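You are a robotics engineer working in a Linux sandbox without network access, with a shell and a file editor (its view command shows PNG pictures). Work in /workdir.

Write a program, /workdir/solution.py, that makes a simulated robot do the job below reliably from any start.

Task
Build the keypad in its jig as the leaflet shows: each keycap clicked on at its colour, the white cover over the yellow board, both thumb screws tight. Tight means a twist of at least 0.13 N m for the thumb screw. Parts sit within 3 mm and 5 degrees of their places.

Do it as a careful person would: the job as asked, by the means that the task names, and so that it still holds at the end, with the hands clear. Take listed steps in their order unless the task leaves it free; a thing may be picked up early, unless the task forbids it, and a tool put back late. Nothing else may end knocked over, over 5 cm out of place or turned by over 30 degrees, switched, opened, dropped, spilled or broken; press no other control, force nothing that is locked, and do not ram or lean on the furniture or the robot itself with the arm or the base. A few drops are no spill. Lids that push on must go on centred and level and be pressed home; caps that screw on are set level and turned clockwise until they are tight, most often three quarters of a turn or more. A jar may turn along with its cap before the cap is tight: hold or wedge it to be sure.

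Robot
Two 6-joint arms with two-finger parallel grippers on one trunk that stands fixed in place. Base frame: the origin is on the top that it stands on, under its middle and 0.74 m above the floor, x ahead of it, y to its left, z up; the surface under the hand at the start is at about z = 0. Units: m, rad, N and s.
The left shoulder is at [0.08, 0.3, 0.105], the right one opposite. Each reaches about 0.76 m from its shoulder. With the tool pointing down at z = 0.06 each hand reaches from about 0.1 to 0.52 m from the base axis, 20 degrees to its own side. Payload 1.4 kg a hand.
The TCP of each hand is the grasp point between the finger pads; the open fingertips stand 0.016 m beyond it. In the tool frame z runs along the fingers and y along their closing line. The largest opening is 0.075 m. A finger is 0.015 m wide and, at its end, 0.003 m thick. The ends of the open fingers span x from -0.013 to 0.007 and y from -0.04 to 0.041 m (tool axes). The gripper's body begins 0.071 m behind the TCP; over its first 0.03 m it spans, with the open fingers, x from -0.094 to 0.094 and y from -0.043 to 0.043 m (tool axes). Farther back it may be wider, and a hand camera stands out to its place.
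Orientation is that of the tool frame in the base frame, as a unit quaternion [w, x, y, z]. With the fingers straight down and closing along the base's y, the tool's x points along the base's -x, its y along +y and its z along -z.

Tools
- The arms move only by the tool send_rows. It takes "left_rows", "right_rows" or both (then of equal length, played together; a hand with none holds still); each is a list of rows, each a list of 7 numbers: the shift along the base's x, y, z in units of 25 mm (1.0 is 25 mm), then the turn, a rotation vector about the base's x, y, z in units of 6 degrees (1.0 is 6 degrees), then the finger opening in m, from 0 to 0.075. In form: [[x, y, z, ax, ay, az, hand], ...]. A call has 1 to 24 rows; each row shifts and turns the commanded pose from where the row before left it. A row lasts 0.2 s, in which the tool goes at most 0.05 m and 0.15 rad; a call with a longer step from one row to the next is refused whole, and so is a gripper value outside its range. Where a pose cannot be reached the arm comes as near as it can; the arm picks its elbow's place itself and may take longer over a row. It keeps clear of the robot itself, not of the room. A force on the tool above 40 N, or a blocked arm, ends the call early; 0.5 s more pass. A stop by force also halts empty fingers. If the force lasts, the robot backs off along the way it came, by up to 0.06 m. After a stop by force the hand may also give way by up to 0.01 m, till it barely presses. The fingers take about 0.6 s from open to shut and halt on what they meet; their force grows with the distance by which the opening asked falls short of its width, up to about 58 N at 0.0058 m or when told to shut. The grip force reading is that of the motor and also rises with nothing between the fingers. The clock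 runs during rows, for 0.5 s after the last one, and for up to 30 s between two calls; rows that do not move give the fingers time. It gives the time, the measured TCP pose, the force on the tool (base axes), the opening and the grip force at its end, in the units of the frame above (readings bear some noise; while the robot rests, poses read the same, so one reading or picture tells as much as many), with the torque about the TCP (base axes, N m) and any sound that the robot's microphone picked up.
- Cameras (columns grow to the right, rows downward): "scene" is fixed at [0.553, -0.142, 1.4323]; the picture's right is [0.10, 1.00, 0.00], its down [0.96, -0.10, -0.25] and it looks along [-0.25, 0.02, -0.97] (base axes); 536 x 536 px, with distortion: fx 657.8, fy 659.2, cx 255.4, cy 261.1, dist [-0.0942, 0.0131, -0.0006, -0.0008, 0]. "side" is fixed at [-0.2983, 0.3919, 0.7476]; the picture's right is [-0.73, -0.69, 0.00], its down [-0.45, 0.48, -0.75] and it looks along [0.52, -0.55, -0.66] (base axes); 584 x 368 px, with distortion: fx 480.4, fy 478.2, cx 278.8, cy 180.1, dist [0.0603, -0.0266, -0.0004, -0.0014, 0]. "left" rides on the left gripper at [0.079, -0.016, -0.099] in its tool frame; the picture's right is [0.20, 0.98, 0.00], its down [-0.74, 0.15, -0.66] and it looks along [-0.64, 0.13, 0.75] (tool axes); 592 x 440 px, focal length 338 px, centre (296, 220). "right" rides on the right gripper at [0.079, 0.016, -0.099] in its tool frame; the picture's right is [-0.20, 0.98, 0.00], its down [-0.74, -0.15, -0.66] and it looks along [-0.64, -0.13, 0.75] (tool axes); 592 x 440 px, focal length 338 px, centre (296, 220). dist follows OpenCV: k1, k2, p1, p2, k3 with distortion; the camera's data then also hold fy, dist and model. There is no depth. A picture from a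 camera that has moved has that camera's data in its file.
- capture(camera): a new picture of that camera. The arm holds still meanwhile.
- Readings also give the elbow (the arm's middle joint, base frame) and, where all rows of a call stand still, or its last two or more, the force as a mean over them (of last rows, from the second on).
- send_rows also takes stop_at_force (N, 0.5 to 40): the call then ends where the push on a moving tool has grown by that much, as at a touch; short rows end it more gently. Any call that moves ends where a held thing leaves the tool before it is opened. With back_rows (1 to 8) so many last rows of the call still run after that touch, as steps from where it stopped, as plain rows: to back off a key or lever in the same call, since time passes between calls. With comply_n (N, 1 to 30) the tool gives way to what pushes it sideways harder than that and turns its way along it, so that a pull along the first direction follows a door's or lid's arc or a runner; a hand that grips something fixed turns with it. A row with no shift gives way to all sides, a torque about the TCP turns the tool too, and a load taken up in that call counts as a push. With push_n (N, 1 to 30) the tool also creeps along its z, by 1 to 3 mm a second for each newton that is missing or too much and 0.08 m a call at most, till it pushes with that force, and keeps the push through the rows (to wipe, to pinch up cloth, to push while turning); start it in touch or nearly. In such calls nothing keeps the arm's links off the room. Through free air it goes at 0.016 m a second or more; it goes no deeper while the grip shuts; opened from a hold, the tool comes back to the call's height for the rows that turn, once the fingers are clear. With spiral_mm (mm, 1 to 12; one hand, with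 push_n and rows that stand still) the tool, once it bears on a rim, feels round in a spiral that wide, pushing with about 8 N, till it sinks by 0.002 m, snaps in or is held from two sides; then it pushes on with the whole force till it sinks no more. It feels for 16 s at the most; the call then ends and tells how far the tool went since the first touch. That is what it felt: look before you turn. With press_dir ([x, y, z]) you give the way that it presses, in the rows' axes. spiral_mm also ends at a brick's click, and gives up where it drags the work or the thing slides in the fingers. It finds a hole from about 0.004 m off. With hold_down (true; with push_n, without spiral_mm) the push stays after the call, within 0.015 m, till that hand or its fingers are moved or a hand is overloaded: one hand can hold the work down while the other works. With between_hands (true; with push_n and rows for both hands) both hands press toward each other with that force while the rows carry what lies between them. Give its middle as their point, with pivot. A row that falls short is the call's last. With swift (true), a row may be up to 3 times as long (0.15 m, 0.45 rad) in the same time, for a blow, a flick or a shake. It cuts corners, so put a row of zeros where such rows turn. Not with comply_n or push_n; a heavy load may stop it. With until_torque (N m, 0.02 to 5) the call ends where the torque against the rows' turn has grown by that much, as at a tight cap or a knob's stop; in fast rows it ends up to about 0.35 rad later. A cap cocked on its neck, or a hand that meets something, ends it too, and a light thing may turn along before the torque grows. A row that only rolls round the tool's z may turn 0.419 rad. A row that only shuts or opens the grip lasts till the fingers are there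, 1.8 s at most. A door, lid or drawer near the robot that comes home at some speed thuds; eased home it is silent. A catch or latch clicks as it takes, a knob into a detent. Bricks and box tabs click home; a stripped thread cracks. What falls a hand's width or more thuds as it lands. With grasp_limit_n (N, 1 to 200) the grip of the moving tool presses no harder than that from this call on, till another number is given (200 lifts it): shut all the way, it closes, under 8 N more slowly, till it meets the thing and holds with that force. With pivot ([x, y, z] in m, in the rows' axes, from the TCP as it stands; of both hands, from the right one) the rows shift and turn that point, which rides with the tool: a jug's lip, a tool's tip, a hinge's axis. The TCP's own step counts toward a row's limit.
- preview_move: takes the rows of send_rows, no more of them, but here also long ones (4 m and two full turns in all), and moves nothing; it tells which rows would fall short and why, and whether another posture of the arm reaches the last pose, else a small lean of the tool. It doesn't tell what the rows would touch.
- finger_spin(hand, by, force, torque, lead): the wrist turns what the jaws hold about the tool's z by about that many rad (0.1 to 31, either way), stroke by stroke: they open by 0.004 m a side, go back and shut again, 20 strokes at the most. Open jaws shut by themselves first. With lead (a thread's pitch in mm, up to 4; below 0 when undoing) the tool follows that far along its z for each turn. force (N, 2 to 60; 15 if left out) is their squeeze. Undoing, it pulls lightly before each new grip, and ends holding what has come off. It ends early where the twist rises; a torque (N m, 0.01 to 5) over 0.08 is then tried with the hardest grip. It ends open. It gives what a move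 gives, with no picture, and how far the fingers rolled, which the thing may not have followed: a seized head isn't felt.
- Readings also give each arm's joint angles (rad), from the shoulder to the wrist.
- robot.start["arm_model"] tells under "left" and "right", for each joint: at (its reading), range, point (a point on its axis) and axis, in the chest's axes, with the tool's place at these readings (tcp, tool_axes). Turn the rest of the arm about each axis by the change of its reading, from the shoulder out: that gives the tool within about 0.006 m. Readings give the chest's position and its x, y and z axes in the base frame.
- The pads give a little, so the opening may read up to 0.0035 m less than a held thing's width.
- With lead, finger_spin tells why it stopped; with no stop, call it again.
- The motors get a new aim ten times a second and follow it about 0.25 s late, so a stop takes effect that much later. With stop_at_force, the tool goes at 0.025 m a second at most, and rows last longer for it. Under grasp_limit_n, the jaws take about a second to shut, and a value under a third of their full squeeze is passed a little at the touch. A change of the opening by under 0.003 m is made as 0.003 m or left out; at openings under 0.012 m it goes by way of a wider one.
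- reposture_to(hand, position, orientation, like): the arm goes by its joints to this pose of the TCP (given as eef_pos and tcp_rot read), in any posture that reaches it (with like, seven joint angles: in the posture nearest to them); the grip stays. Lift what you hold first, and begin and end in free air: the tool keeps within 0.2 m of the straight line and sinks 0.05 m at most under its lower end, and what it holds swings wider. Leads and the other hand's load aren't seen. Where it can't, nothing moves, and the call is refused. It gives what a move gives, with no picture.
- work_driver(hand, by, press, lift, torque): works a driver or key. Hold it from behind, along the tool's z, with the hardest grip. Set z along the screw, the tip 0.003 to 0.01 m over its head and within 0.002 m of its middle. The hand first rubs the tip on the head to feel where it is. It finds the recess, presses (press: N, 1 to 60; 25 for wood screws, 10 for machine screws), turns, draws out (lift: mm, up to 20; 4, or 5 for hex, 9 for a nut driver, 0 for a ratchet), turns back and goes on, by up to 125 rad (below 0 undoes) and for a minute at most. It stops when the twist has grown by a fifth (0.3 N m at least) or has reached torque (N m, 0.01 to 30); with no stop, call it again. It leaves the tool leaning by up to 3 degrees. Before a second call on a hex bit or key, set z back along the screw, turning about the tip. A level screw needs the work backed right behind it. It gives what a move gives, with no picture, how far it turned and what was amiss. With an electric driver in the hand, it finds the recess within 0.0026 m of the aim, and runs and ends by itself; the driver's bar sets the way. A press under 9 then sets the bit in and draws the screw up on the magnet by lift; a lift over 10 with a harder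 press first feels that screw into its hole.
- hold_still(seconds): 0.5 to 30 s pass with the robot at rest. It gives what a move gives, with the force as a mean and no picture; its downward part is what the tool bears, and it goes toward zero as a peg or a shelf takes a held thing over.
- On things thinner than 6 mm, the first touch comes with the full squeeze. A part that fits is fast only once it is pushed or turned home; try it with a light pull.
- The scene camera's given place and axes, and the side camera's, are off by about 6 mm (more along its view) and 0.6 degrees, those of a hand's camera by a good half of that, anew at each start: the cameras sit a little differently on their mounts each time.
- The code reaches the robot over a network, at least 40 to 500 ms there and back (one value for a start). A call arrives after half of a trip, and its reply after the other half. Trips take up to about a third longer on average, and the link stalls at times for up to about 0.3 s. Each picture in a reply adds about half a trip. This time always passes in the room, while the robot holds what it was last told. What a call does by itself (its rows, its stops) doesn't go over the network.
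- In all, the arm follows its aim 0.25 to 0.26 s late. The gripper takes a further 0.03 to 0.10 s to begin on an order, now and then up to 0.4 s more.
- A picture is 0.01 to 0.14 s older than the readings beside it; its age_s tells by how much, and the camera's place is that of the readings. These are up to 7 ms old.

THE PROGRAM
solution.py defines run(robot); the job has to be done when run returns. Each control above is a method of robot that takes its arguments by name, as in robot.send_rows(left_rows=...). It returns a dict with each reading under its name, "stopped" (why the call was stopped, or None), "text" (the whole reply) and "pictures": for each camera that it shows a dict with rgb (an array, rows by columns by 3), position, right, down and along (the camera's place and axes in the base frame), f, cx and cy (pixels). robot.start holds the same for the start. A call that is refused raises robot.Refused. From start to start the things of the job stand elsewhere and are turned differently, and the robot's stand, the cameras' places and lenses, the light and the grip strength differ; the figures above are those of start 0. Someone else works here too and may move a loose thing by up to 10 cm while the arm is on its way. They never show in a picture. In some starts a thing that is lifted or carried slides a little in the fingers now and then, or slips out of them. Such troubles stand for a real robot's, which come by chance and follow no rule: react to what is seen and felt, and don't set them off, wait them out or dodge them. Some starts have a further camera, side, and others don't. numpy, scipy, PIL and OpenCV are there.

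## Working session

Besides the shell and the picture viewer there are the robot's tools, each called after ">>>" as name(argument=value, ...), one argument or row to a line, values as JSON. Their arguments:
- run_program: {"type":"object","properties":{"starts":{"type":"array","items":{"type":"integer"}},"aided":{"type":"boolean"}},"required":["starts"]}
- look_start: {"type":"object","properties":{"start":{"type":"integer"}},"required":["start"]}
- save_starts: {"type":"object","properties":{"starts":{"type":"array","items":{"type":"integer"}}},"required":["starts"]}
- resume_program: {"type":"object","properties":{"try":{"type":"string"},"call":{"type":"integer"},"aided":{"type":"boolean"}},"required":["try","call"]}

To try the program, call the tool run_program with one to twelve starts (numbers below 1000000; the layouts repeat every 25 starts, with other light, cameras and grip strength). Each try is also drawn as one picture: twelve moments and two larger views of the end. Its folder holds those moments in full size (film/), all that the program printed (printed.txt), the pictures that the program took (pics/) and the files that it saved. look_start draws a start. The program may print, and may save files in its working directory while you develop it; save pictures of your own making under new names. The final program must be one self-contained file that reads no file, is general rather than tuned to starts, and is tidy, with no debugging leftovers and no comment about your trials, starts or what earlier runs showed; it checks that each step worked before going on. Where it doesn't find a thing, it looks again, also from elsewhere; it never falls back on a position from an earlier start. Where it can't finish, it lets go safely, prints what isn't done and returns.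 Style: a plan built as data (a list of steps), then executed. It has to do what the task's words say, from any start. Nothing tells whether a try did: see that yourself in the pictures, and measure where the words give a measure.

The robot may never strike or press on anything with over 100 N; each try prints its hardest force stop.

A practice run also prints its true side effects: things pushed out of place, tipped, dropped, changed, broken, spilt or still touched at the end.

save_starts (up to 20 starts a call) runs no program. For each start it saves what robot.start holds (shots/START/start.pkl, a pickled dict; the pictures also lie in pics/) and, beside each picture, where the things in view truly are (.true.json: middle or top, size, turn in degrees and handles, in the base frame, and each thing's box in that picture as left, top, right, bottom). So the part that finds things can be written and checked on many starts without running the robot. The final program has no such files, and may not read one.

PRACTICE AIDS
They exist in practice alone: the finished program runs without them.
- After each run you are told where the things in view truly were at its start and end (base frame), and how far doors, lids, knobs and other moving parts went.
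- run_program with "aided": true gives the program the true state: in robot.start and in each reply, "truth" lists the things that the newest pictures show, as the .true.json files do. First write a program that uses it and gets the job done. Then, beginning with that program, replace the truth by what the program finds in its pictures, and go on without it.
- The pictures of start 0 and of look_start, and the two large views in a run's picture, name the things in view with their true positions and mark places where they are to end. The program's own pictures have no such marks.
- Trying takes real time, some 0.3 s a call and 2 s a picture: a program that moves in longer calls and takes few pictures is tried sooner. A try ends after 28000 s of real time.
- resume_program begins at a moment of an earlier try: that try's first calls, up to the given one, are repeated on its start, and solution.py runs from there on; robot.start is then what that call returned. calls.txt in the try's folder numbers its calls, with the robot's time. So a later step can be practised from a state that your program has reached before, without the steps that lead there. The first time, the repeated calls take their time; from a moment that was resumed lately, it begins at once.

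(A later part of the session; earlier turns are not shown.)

View /workdir/runs/055_start714/film.png

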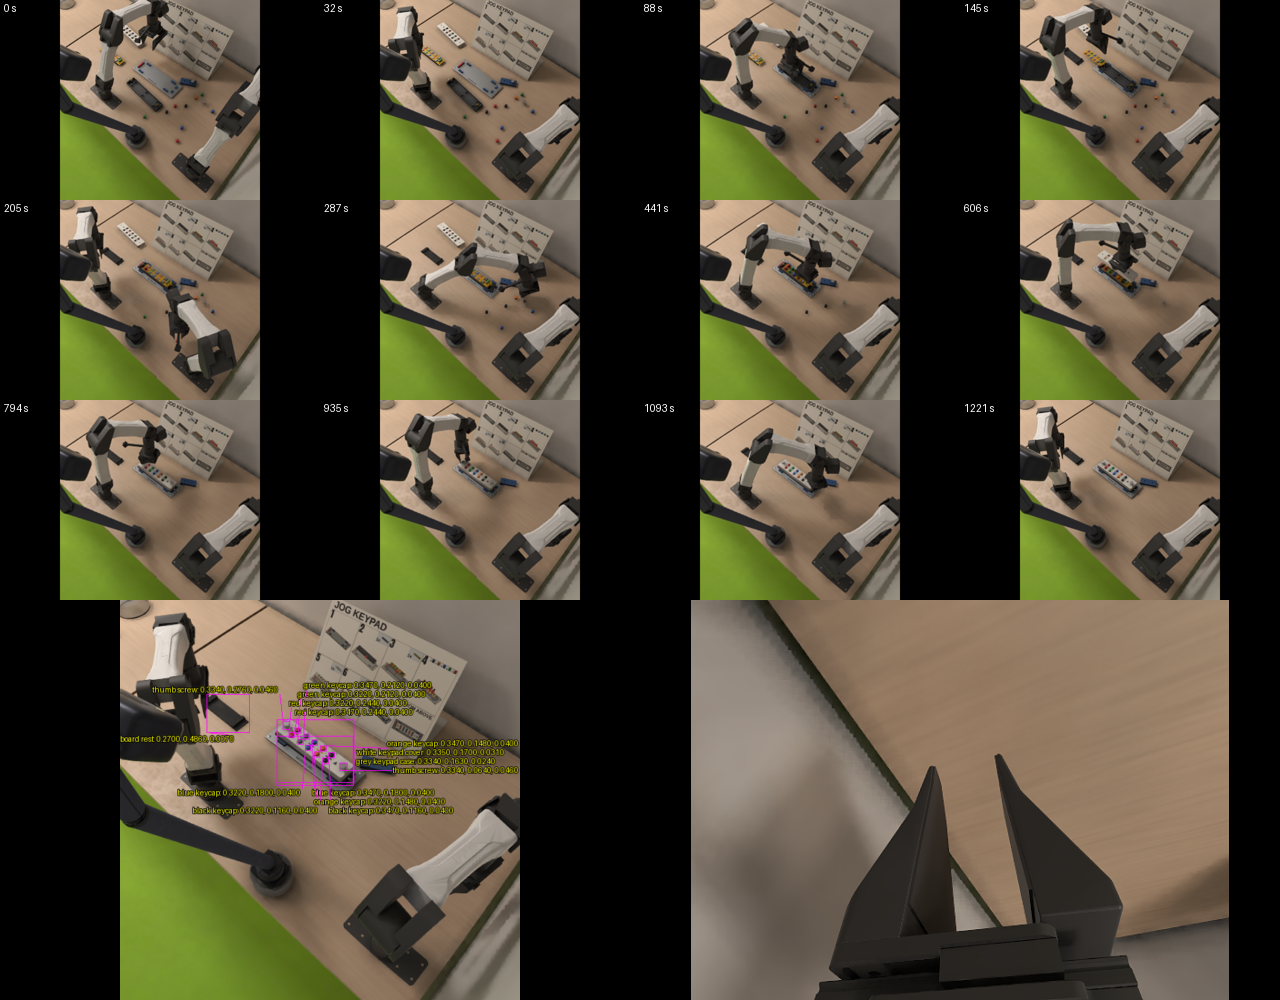

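>>> look_start(
  start=616,
)

```text
clock: 0.0
left_eef_pos: [0.1575, 0.537, 0.1299]
left_tcp_rot: [-0.005, -0.004, 1.0, -0.002]
left_ft_force: [0.0, 0.2, 0.5]
left_wrist_torque: [0.02, 0.03, -0.01]
left_width: 0.075
left_gripper_force: 0.1
left_joint angles: [-1.03, 0.023, 0.0, 1.787, 1.34, 1.578, -1.021]
left_elbow: [0.0731, 0.322, 0.3691]
right_eef_pos: [0.3991, -0.2969, 0.1309]
right_tcp_rot: [0.004, 0.005, 1.0, 0.004]
right_ft_force: [-0.5, 0.3, 0.1]
right_wrist_torque: [0.0, 0.01, 0.0]
right_width: 0.075
right_gripper_force: 0.1
right_joint angles: [0.003, 0.433, 0.0, 1.272, 1.429, 1.562, 0.012]
right_elbow: [0.1909, -0.299, 0.345]
chest position: [-0.0001, 0.0, 0.105]
chest axes: [[1.0, 0.0, 0.0], [0.0, 1.0, 0.0], [0.0, 0.0, 1.0]]
pictures: runs/056_start616/pics/000_scene.png, runs/056_start616/pics/000_right.png, runs/056_start616/pics/000_left.png, runs/056_start616/pics/000_side.png
```

```bash
cd /workdir; ls runs | grep -E "start(16|41|116|216|316|416|516|616)$"
```

```text
022_start41
044_start316
046_start616
056_start616
```

View /workdir/runs/056_start616/pics/000_scene.png

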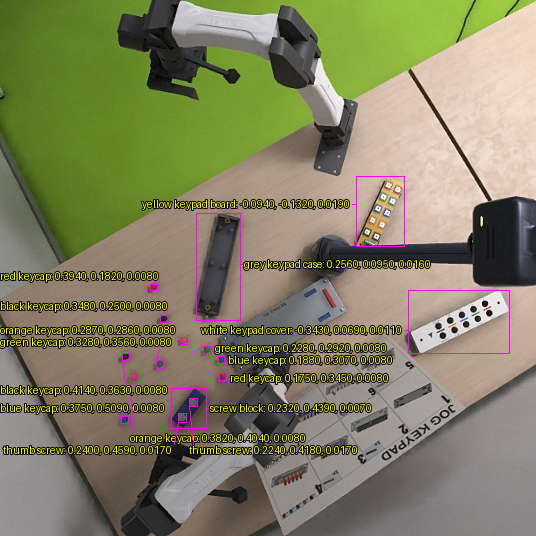

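View /workdir/runs/056_start616/pics/000_side.png

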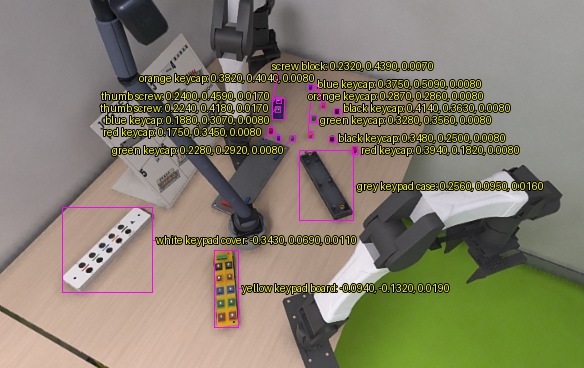

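```bash
cd /workdir; cat runs/046_start616/printed.txt | head -30; cat src/74_planner.py
```

```text
Trouble: the case is out of reach
Trouble: the case is out of reach
Trouble: the case is out of reach
Trouble: the case is out of reach
Trouble: the case is out of reach
Trouble: the case is out of reach
Trouble: the case is out of reach
Trouble: the case is out of reach
Trouble: the case is out of reach
Could not set the case into the jig. Not done: set the case into the jig; set the board onto its pins; click on the next red keycap; click on the next red keycap; click on the next green keycap; click on the next green keycap; click on the next blue keycap; click on the next blue keycap; click on the next orange keycap; click on the next orange keycap; click on the next black keycap; click on the next black keycap; put on the cover; put in the first thumb screw; put in the second thumb screw; tighten the first thumb screw; tighten the second thumb screw; take the hands away


# ---------------------------------------------------------------- planning

BULK = {n: Shape([(corners, "finger") for corners in solids], 25.0) for n, solids in LINK_SOLIDS.items()}
MAST = Shape([(corners, "finger") for corners in POLE], 99.0)
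TIP = 0.016
EXTREMES = np.array([(-0.092, 0, -0.05, 1), (0.105, 0, -0.082, 1), (0, 0, TIP, 1)])  # Heel, camera and tips.
DETOUR = 2.5
LEANS = np.radians([0, 10, -10, 20, -20, 28, -28, 36, -36])
SLANTS = {50: 0.0, 57: 0.5, 90: 1.0, 140: 0.5, 147: 0.0}
SPINS = np.array([flat(0, 0, yaw) for yaw in np.radians(np.arange(0, 360, 15))])
SPOTS = np.mgrid[-0.2:0.5:0.03, -0.57:0.6:0.03].reshape(2, -1).T


@lru_cache(None)
def finger_points(millimetres):
    fingers = Shape(finger_solids(millimetres, heel=True), 10.0)
    return np.unique(np.vstack([fingers.corners, fingers.points]), axis=0)


def holds(kind, bold=False):
    """The ways to hold a thing, as (cost, bite, the tool's pose on it); the tool leans about its closing line."""
    for choice, bite in enumerate(kind.bites + kind.makeshifts * bold):
        for yaw, along, lean, roll in product((0, np.pi)[:2 - kind.round], bite.places, LEANS, bite.rolls):
            tips = flat(along, 0, yaw, bite.tips + 0.005 * abs(np.sin(lean)))
            yield ((lean / 0.3) ** 2 + (along / 0.045) ** 2 + (roll / 0.1) ** 2 + 6 * choice, bite,
                   tips @ pose(rotation=turn((roll, 0, 0)) @ turn((0, -lean, 0)) @ DOWN) @ pose((0, 0, -TIP)))


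def slanted_holds(kind, steepest=180):
    """The ways to hold a round thing that has toppled: the tool is at an angle to its axis."""
    for (slant, cost), side in product(SLANTS.items(), ENDS):
        if slant <= steepest:
            tips = pose(UP * kind.waist, turn((0, side * np.radians(slant), 0)) @ DOWN)
            yield cost, kind.bites[0], tips @ pose((0, 0, 0.0038 - TIP))


def guard_gap(side, frames, opening):
    """How far the hand is from where the robot stops it to keep clear of itself."""
    finger = FINGER_BALLS + (0, opening / 2, 0, 0)
    balls = np.vstack([finger, finger * (1, -1, 1, 1), HAND_BALLS * (1, SIDES[side], 1, 1)])
    points, gaps = apply(frames[6], balls[:, :3]), []
    for n, middle, half, rounding in GUARDED:
        beyond = abs((points if n is None else apply(inverse(frames[n]), points)) / MM - middle) - half
        gaps.append((norm(beyond.clip(0), axis=1) - rounding) * MM - balls[:, 3])
    return np.min(gaps)


def above(kind, T):
    """The pose from which the tool goes down to pose T on such a thing, square to its closing line."""
    return shifted(T, (UP - T[:3, 1] * T[2, 1]) * max(kind.hover, 0.048 + TIP - T[2, 3]))


def strain(joints):
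    """The cost of being near the joints' limits or far round with the wrist."""
    return np.maximum(0, 1 - slack(joints) / 0.14) ** 2 * 3 + 0.05 * joints[..., 5] ** 2


class Room:
    """What one arm has to keep clear of while the other is parked; a bold arm gives the leaflet no extra berth."""

    def __init__(self, world, arm, other, walls, bold=False):
        self.arm, self.walls, self.berth = arm, ConvexHull(walls).equations, 0.0 if bold else 0.008
        self.things = [(thing, inverse(thing.T)) for thing in world.things if not thing.holder]
        self.robot = [(BULK[n], inverse(T)) for n, T in enumerate(other.frames(other.parked)) if n in BULK]

    def gaps(self, joints, opening, load=np.zeros((0, 3)), without=None):
        """How far the arm, with a load's points in its tool frame, is from itself, the table and each obstacle."""
        frames = self.arm.frames(joints)
        fingers, body, load = (apply(frames[-1], points)
                               for points in (finger_points(round(opening / MM)), BULK[6].points, load))
        whole = np.vstack([fingers, body, load] + [apply(frames[n], BULK[n].points) for n in (2, 3, 4)])
        low = whole[whole[:, 2] < 0.1]

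        def gap(shape, into, points):
            return shape.distance(apply(into, points)).min(initial=1.0)

        return np.array([
            guard_gap(self.arm.side, link_frames(self.arm.side, joints), opening) - 0.003,
            guard_gap(self.arm.side, frames, opening),
            min(3 * fingers[:, 2].min(), body[:, 2].min() - 0.004, load[:, 2].min(initial=1.0)),
            min(gap(BULK[n], inverse(frames[n]), load) for n in (0, 2)),
            -(whole[:, :2] @ self.walls[:, :2].T + self.walls[:, 2]).max(),
            MAST.distance(whole).min() - 0.005,
            min(gap(shape, into, whole[::2]) for shape, into in self.robot) - 0.03,
            *(gap(LEAFLET.shape, into, whole) - self.berth if thing.kind is LEAFLET
              else gap(thing.kind.shape, into, low) for thing, into in self.things if thing is not without)])

    def poses(self, kind, T, hold):
        """The tool's poses in this hold on such a thing at T, with a first guess at the cost of each."""
        on_end = abs(T[..., 2, 2]).min() > 0.95
        poses = T[..., None, :, :] @ (SPINS[::1 if on_end else len(SPINS) // 2] if kind.round else SPINS[:1]) @ hold
        first = poses.reshape(-1, 4, 4)[0]
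        raised = poses + (pose(UP * norm(above(kind, first) - first)) - np.eye(4))
        guesses = np.maximum(*(strain(joints_for(self.arm.side, each)) for each in (poses, raised)))
        return poses, np.where((poses[..., 2, :] @ EXTREMES.T).min(-1) > -0.001, guesses, np.inf)

    def cost(self, thing, T, opening):
        """The cost of coming down to pose T on the thing; infinite where that can't be done."""
        poses = np.array([T, above(thing.kind, T)])
        joints = np.vstack([[self.arm.joints_at(each, 2) for each in poses], joints_for(self.arm.side, poses)])
        least_slack, least_gap = (0.02, -0.002) if thing.holder else (0.035, 0.001)  # No grip is quite as planned.
        refused = any(abs(joints[0] - each).max() < 0.1 for each in self.arm.refused)
        if refused or slack(joints).min() < least_slack:
            return np.inf
        gaps = np.minimum(*(self.gaps(each, opening, without=thing) for each in joints[:2]))
        crowding = np.maximum(0, 1 - gaps / 0.012) ** 2
        return strain(joints).max() + 3 * crowding.sum() if gaps.min() > least_gap else np.inf

    def stance(self, thing, T, hold, opening):
        """The best pose of the tool in this hold on the thing at T, as (cost, pose)."""
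        poses, guesses = self.poses(thing.kind, T, hold)
        best = np.inf, None
        for n in np.argsort(guesses):
            if guesses[n] > min(best[0] - 0.1, 5):
                break
            cost = self.cost(thing, poses[n], opening)
            best = (cost, poses[n]) if cost < best[0] else best
        return best

    def raised(self, joints, height):
        """The joints with the tool lifted to that height, and drawn in as far as that takes."""
        posture = posture_of(self.arm.side, link_frames(self.arm.side, joints)[-1])
        for inward in np.arange(0, 0.15, 0.005):
            change = (0, -inward, max(0, height - posture[2]), 0, 0, 0)
            lifted = joints_for(self.arm.side, pose_of(self.arm.side, posture + change))
            if self.arm.slack(lifted) > 0.04:
                return lifted
        return joints

    def waypoints(self, start, goal):
        """Joint angles at random, more or less between start and goal, with the hand well up."""
        random = np.random.default_rng(0)
        first, last = (posture_of(self.arm.side, link_frames(self.arm.side, joints)[-1]) for joints in (start, goal))
        for _ in range(250):
            posture = first + (last - first) * random.uniform(-0.1, 1.1, 6)
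            posture += random.normal(0, (0.15, 0, 0, 0.1, 0.05, 0.4))
            posture[1:3] = random.uniform((0.15, 0.08), (0.42, 0.16))
            joints = joints_for(self.arm.side, pose_of(self.arm.side, posture))
            if self.arm.slack(joints) > 0.04:
                yield joints

    def route(self, start, goal, opening, load=np.zeros((0, 3)), without=None):
        """The joint angles to pass from start to goal, or None where there is no clear way."""
        ends = np.minimum(*(self.gaps(joints, opening, load, without) for joints in (start, goal)))
        least = np.minimum(0.012, ends - 0.001)

        def clear(*stops):
            passed = np.vstack([np.linspace(b, a, int(distance(a, b) / 0.03) + 1, endpoint=False)
                                for a, b in zip(stops, stops[1:])])
            return all((self.gaps(joints, opening, load, without) >= least).all()
                       for joints in np.random.default_rng(0).permutation(passed))

        if clear(start, goal):
            return [goal]
        for height in (0.08, 0.1, 0.125, 0.15):
            stops = [start, self.raised(start, height), self.raised(goal, height), goal]
            if clear(*stops):
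                return stops[1:]
        trees = [[[end]] + [[end, up] for up in [self.raised(end, 0.11)] if clear(end, up)] for end in (start, goal)]
        for joints in filter(lambda joints: clear(joints, joints), self.waypoints(start, goal)):
            links = [next((way + [joints] for way in sorted(tree, key=lambda way: distance(way[-1], joints))[:3]
                           if clear(way[-1], joints)), None) for tree in trees]
            if all(links):
                stops = links[0] + links[1][-2::-1]
                for n in range(len(stops) - 2, 0, -1):
                    if clear(stops[n - 1], stops[n + 1]):
                        del stops[n]
                return stops[1:]
            for tree, link in zip(trees, links):
                tree += [link] * bool(link)


def load_points(kind, grip):
    return apply(grip, kind.shape.points[::len(kind.shape.points) // (60 if kind.round else 400)])


@dataclass
class Grasp:
    """One arm's hold on a thing, and the pose of its tool for that at one place."""
    room: Room
    cost: float
    bite: Bite
    hold: np.ndarray
    T: np.ndarray = None


def grasps(ways, thing, T):
    """Those of the grasps in which the thing can be held at T, with the cost of that added; the best first."""
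    stances = ((way, *way.room.stance(thing, T, way.hold, min(way.bite.openings))) for way in ways)
    return sorted((replace(way, cost=way.cost + more, T=stance) for way, more, stance in stances if more < np.inf),
                  key=lambda grasp: grasp.cost)


def free_spots(world, thing, table, bare):
    """Level poses where the thing would lie clear of everything, with the cost of what is near."""
    kind = thing.kind
    others = [other for other in world.things if other is not thing and not other.holder]
    free = bare & (within(table, CELLS) > 0.03) & ~footprints(others)
    room = cv2.distanceTransform(np.uint8(free), cv2.DIST_L2, 5) * CELL
    spots = (np.array([flat(x, y) for x, y in SPOTS])[:, None] @ SPINS[:1 if kind.round else None]).reshape(-1, 4, 4)
    length = np.ptp(kind.shape.corners[:, 0]) - kind.width + 0.03 * (not kind.round)
    spines = (spots @ np.array([(along, 0, 0, 1) for along in np.linspace(-0.5, 0.5, 9) * length]).T)[:, :2]
    rows, columns = np.int32((spines - CELLS[0, 0, :, None]) / CELL).transpose(1, 0, 2)
    margin = room[rows.clip(0, room.shape[0] - 1), columns.clip(0, room.shape[1] - 1)].min(1) - kind.width / 2
    from_feet = np.min([norm(spots[:, :2, 3] - (x, y), axis=1) for x, y, _, _ in FEET], 0)
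    costs = 3 * np.maximum(0, 1 - margin / 0.04) ** 2 + 6 * np.maximum(0, 1 - from_feet / 0.22) ** 2
    if thing.stray and not kind.round:  # A makeshift grip is not one to go far with.
        costs += 12 * norm(spots[:, :2, 3] - thing.place[:2, 3], axis=1)
    rests = [rest.T @ flat(0, 0, yaw, RAISED) for rest in world.of(REST) * (kind is BOARD) for yaw in (0, np.pi)]
    return np.array([*rests, *spots[margin > 0.01]]), np.r_[np.zeros(len(rests)), costs[margin > 0.01]]


def relays(thing, takes, gives, spots, costs, tip=0):
    """Ways by a spot where one grasp ends and the next begins, as (cost, take, spot, grasp there).

    A round thing may be let go tipped by so many degrees; it then drops onto its nearest face."""
    def guess(found, places):
        return np.min([grasp.cost + grasp.room.poses(thing.kind, places, grasp.hold)[1].min(-1) for grasp in found], 0)

    takes, gives = ([grasp for n, grasp in enumerate(found) if sum(g.room is grasp.room for g in found[:n]) < 6]
                    for found in (takes, gives))
    ends = spots
    if tip:
        spots, costs = (spots[::3, None] @ SPINS).reshape(-1, 4, 4), costs[::3].repeat(len(SPINS))
        spots, ends = (spots @ thing.kind.tipped(np.radians(angle)) for angle in (tip, 90 * round(tip / 90)))
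    guesses, options = costs + guess(takes, spots) + guess(gives, ends), []
    for n in np.argsort(guesses)[:16]:
        if guesses[n] == np.inf or len(options) >= 3 and guesses[n] > min(option[0] for option in options) - 0.3:
            break
        puts, regrasps = grasps(takes, thing, spots[n]), grasps(gives, thing, ends[n])
        for put in puts[:2] * bool(regrasps):
            take = next(take for take in takes if take.hold is put.hold and take.room is put.room)
            options.append((DETOUR + costs[n] + put.cost + regrasps[0].cost, take, spots[n], put))
    return options


def plan_move(rooms, thing, goal, spots, bold=False):
    """The next leg in bringing a thing to its goal, as (grasp that takes it, where it goes, grasp there), or None."""
    kind = thing.kind

    def ways(choice):
        return [Grasp(room, *way) for way in choice for room in rooms]

    def finishing(found):
        """The grasps in which the thing can be pressed home; the wrist gives way if the tool leans far out from it."""
        firm = [way for way in found if kind is SCREW or norm((way.hold[:3, :3] @ LINKS[5])[:2]) < 0.105]
        return grasps(firm, thing, goal)

    def best(options):
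        for _, take, place, put in sorted(options, key=lambda option: option[0])[:12]:
            arm = take.room.arm
            start = arm.joints if thing.holder else arm.joints_at(above(kind, take.T))
            if take.room.route(start, arm.joints_at(above(kind, put.T)), take.bite.width,
                               load_points(kind, inverse(take.hold)), thing):
                return take, place, put

    def stages(toppled):
        """The tilts at which to set the thing down on the way, and the grasps that may take it on from there."""
        if not toppled or kind is not SCREW:
            yield 22 * toppled, finishing(ways(holds(kind)))
        if toppled:
            slanted = ways(slanted_holds(kind, 60))
            gives = finishing(slanted) if kind is SCREW else slanted
            yield from ((90, gives), (112, gives))

    if thing.holder:
        takes = [Grasp(room, 0.0, thing.bite, inverse(thing.grip)) for room in rooms if room.arm is thing.holder]
    else:
        choice = slanted_holds(kind) if kind.round and not upright(thing.T) else holds(kind, bold)
        takes = grasps(ways(choice), thing, thing.T)
    if not takes:
        return None
    toppled = takes[0].hold[2, 2] > -0.72
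    ready = not (thing.vague or thing.stray or toppled and kind is not SCREW)
    options = [(put.cost, take, goal, put) for take in takes if ready and take.bite in kind.bites
               for put in finishing([take])]
    leg = best(option for option in options if option[0] < DETOUR + (2 if thing.holder else takes[0].cost))
    for tip, gives in () if leg else stages(toppled):
        options += relays(thing, takes, gives, *spots(), tip) if gives else []
        leg = best(options)
        if leg:
            break
    return leg
```

```bash
cd /workdir; cmp solution.py final_c.py && echo same
```

```text
same
```

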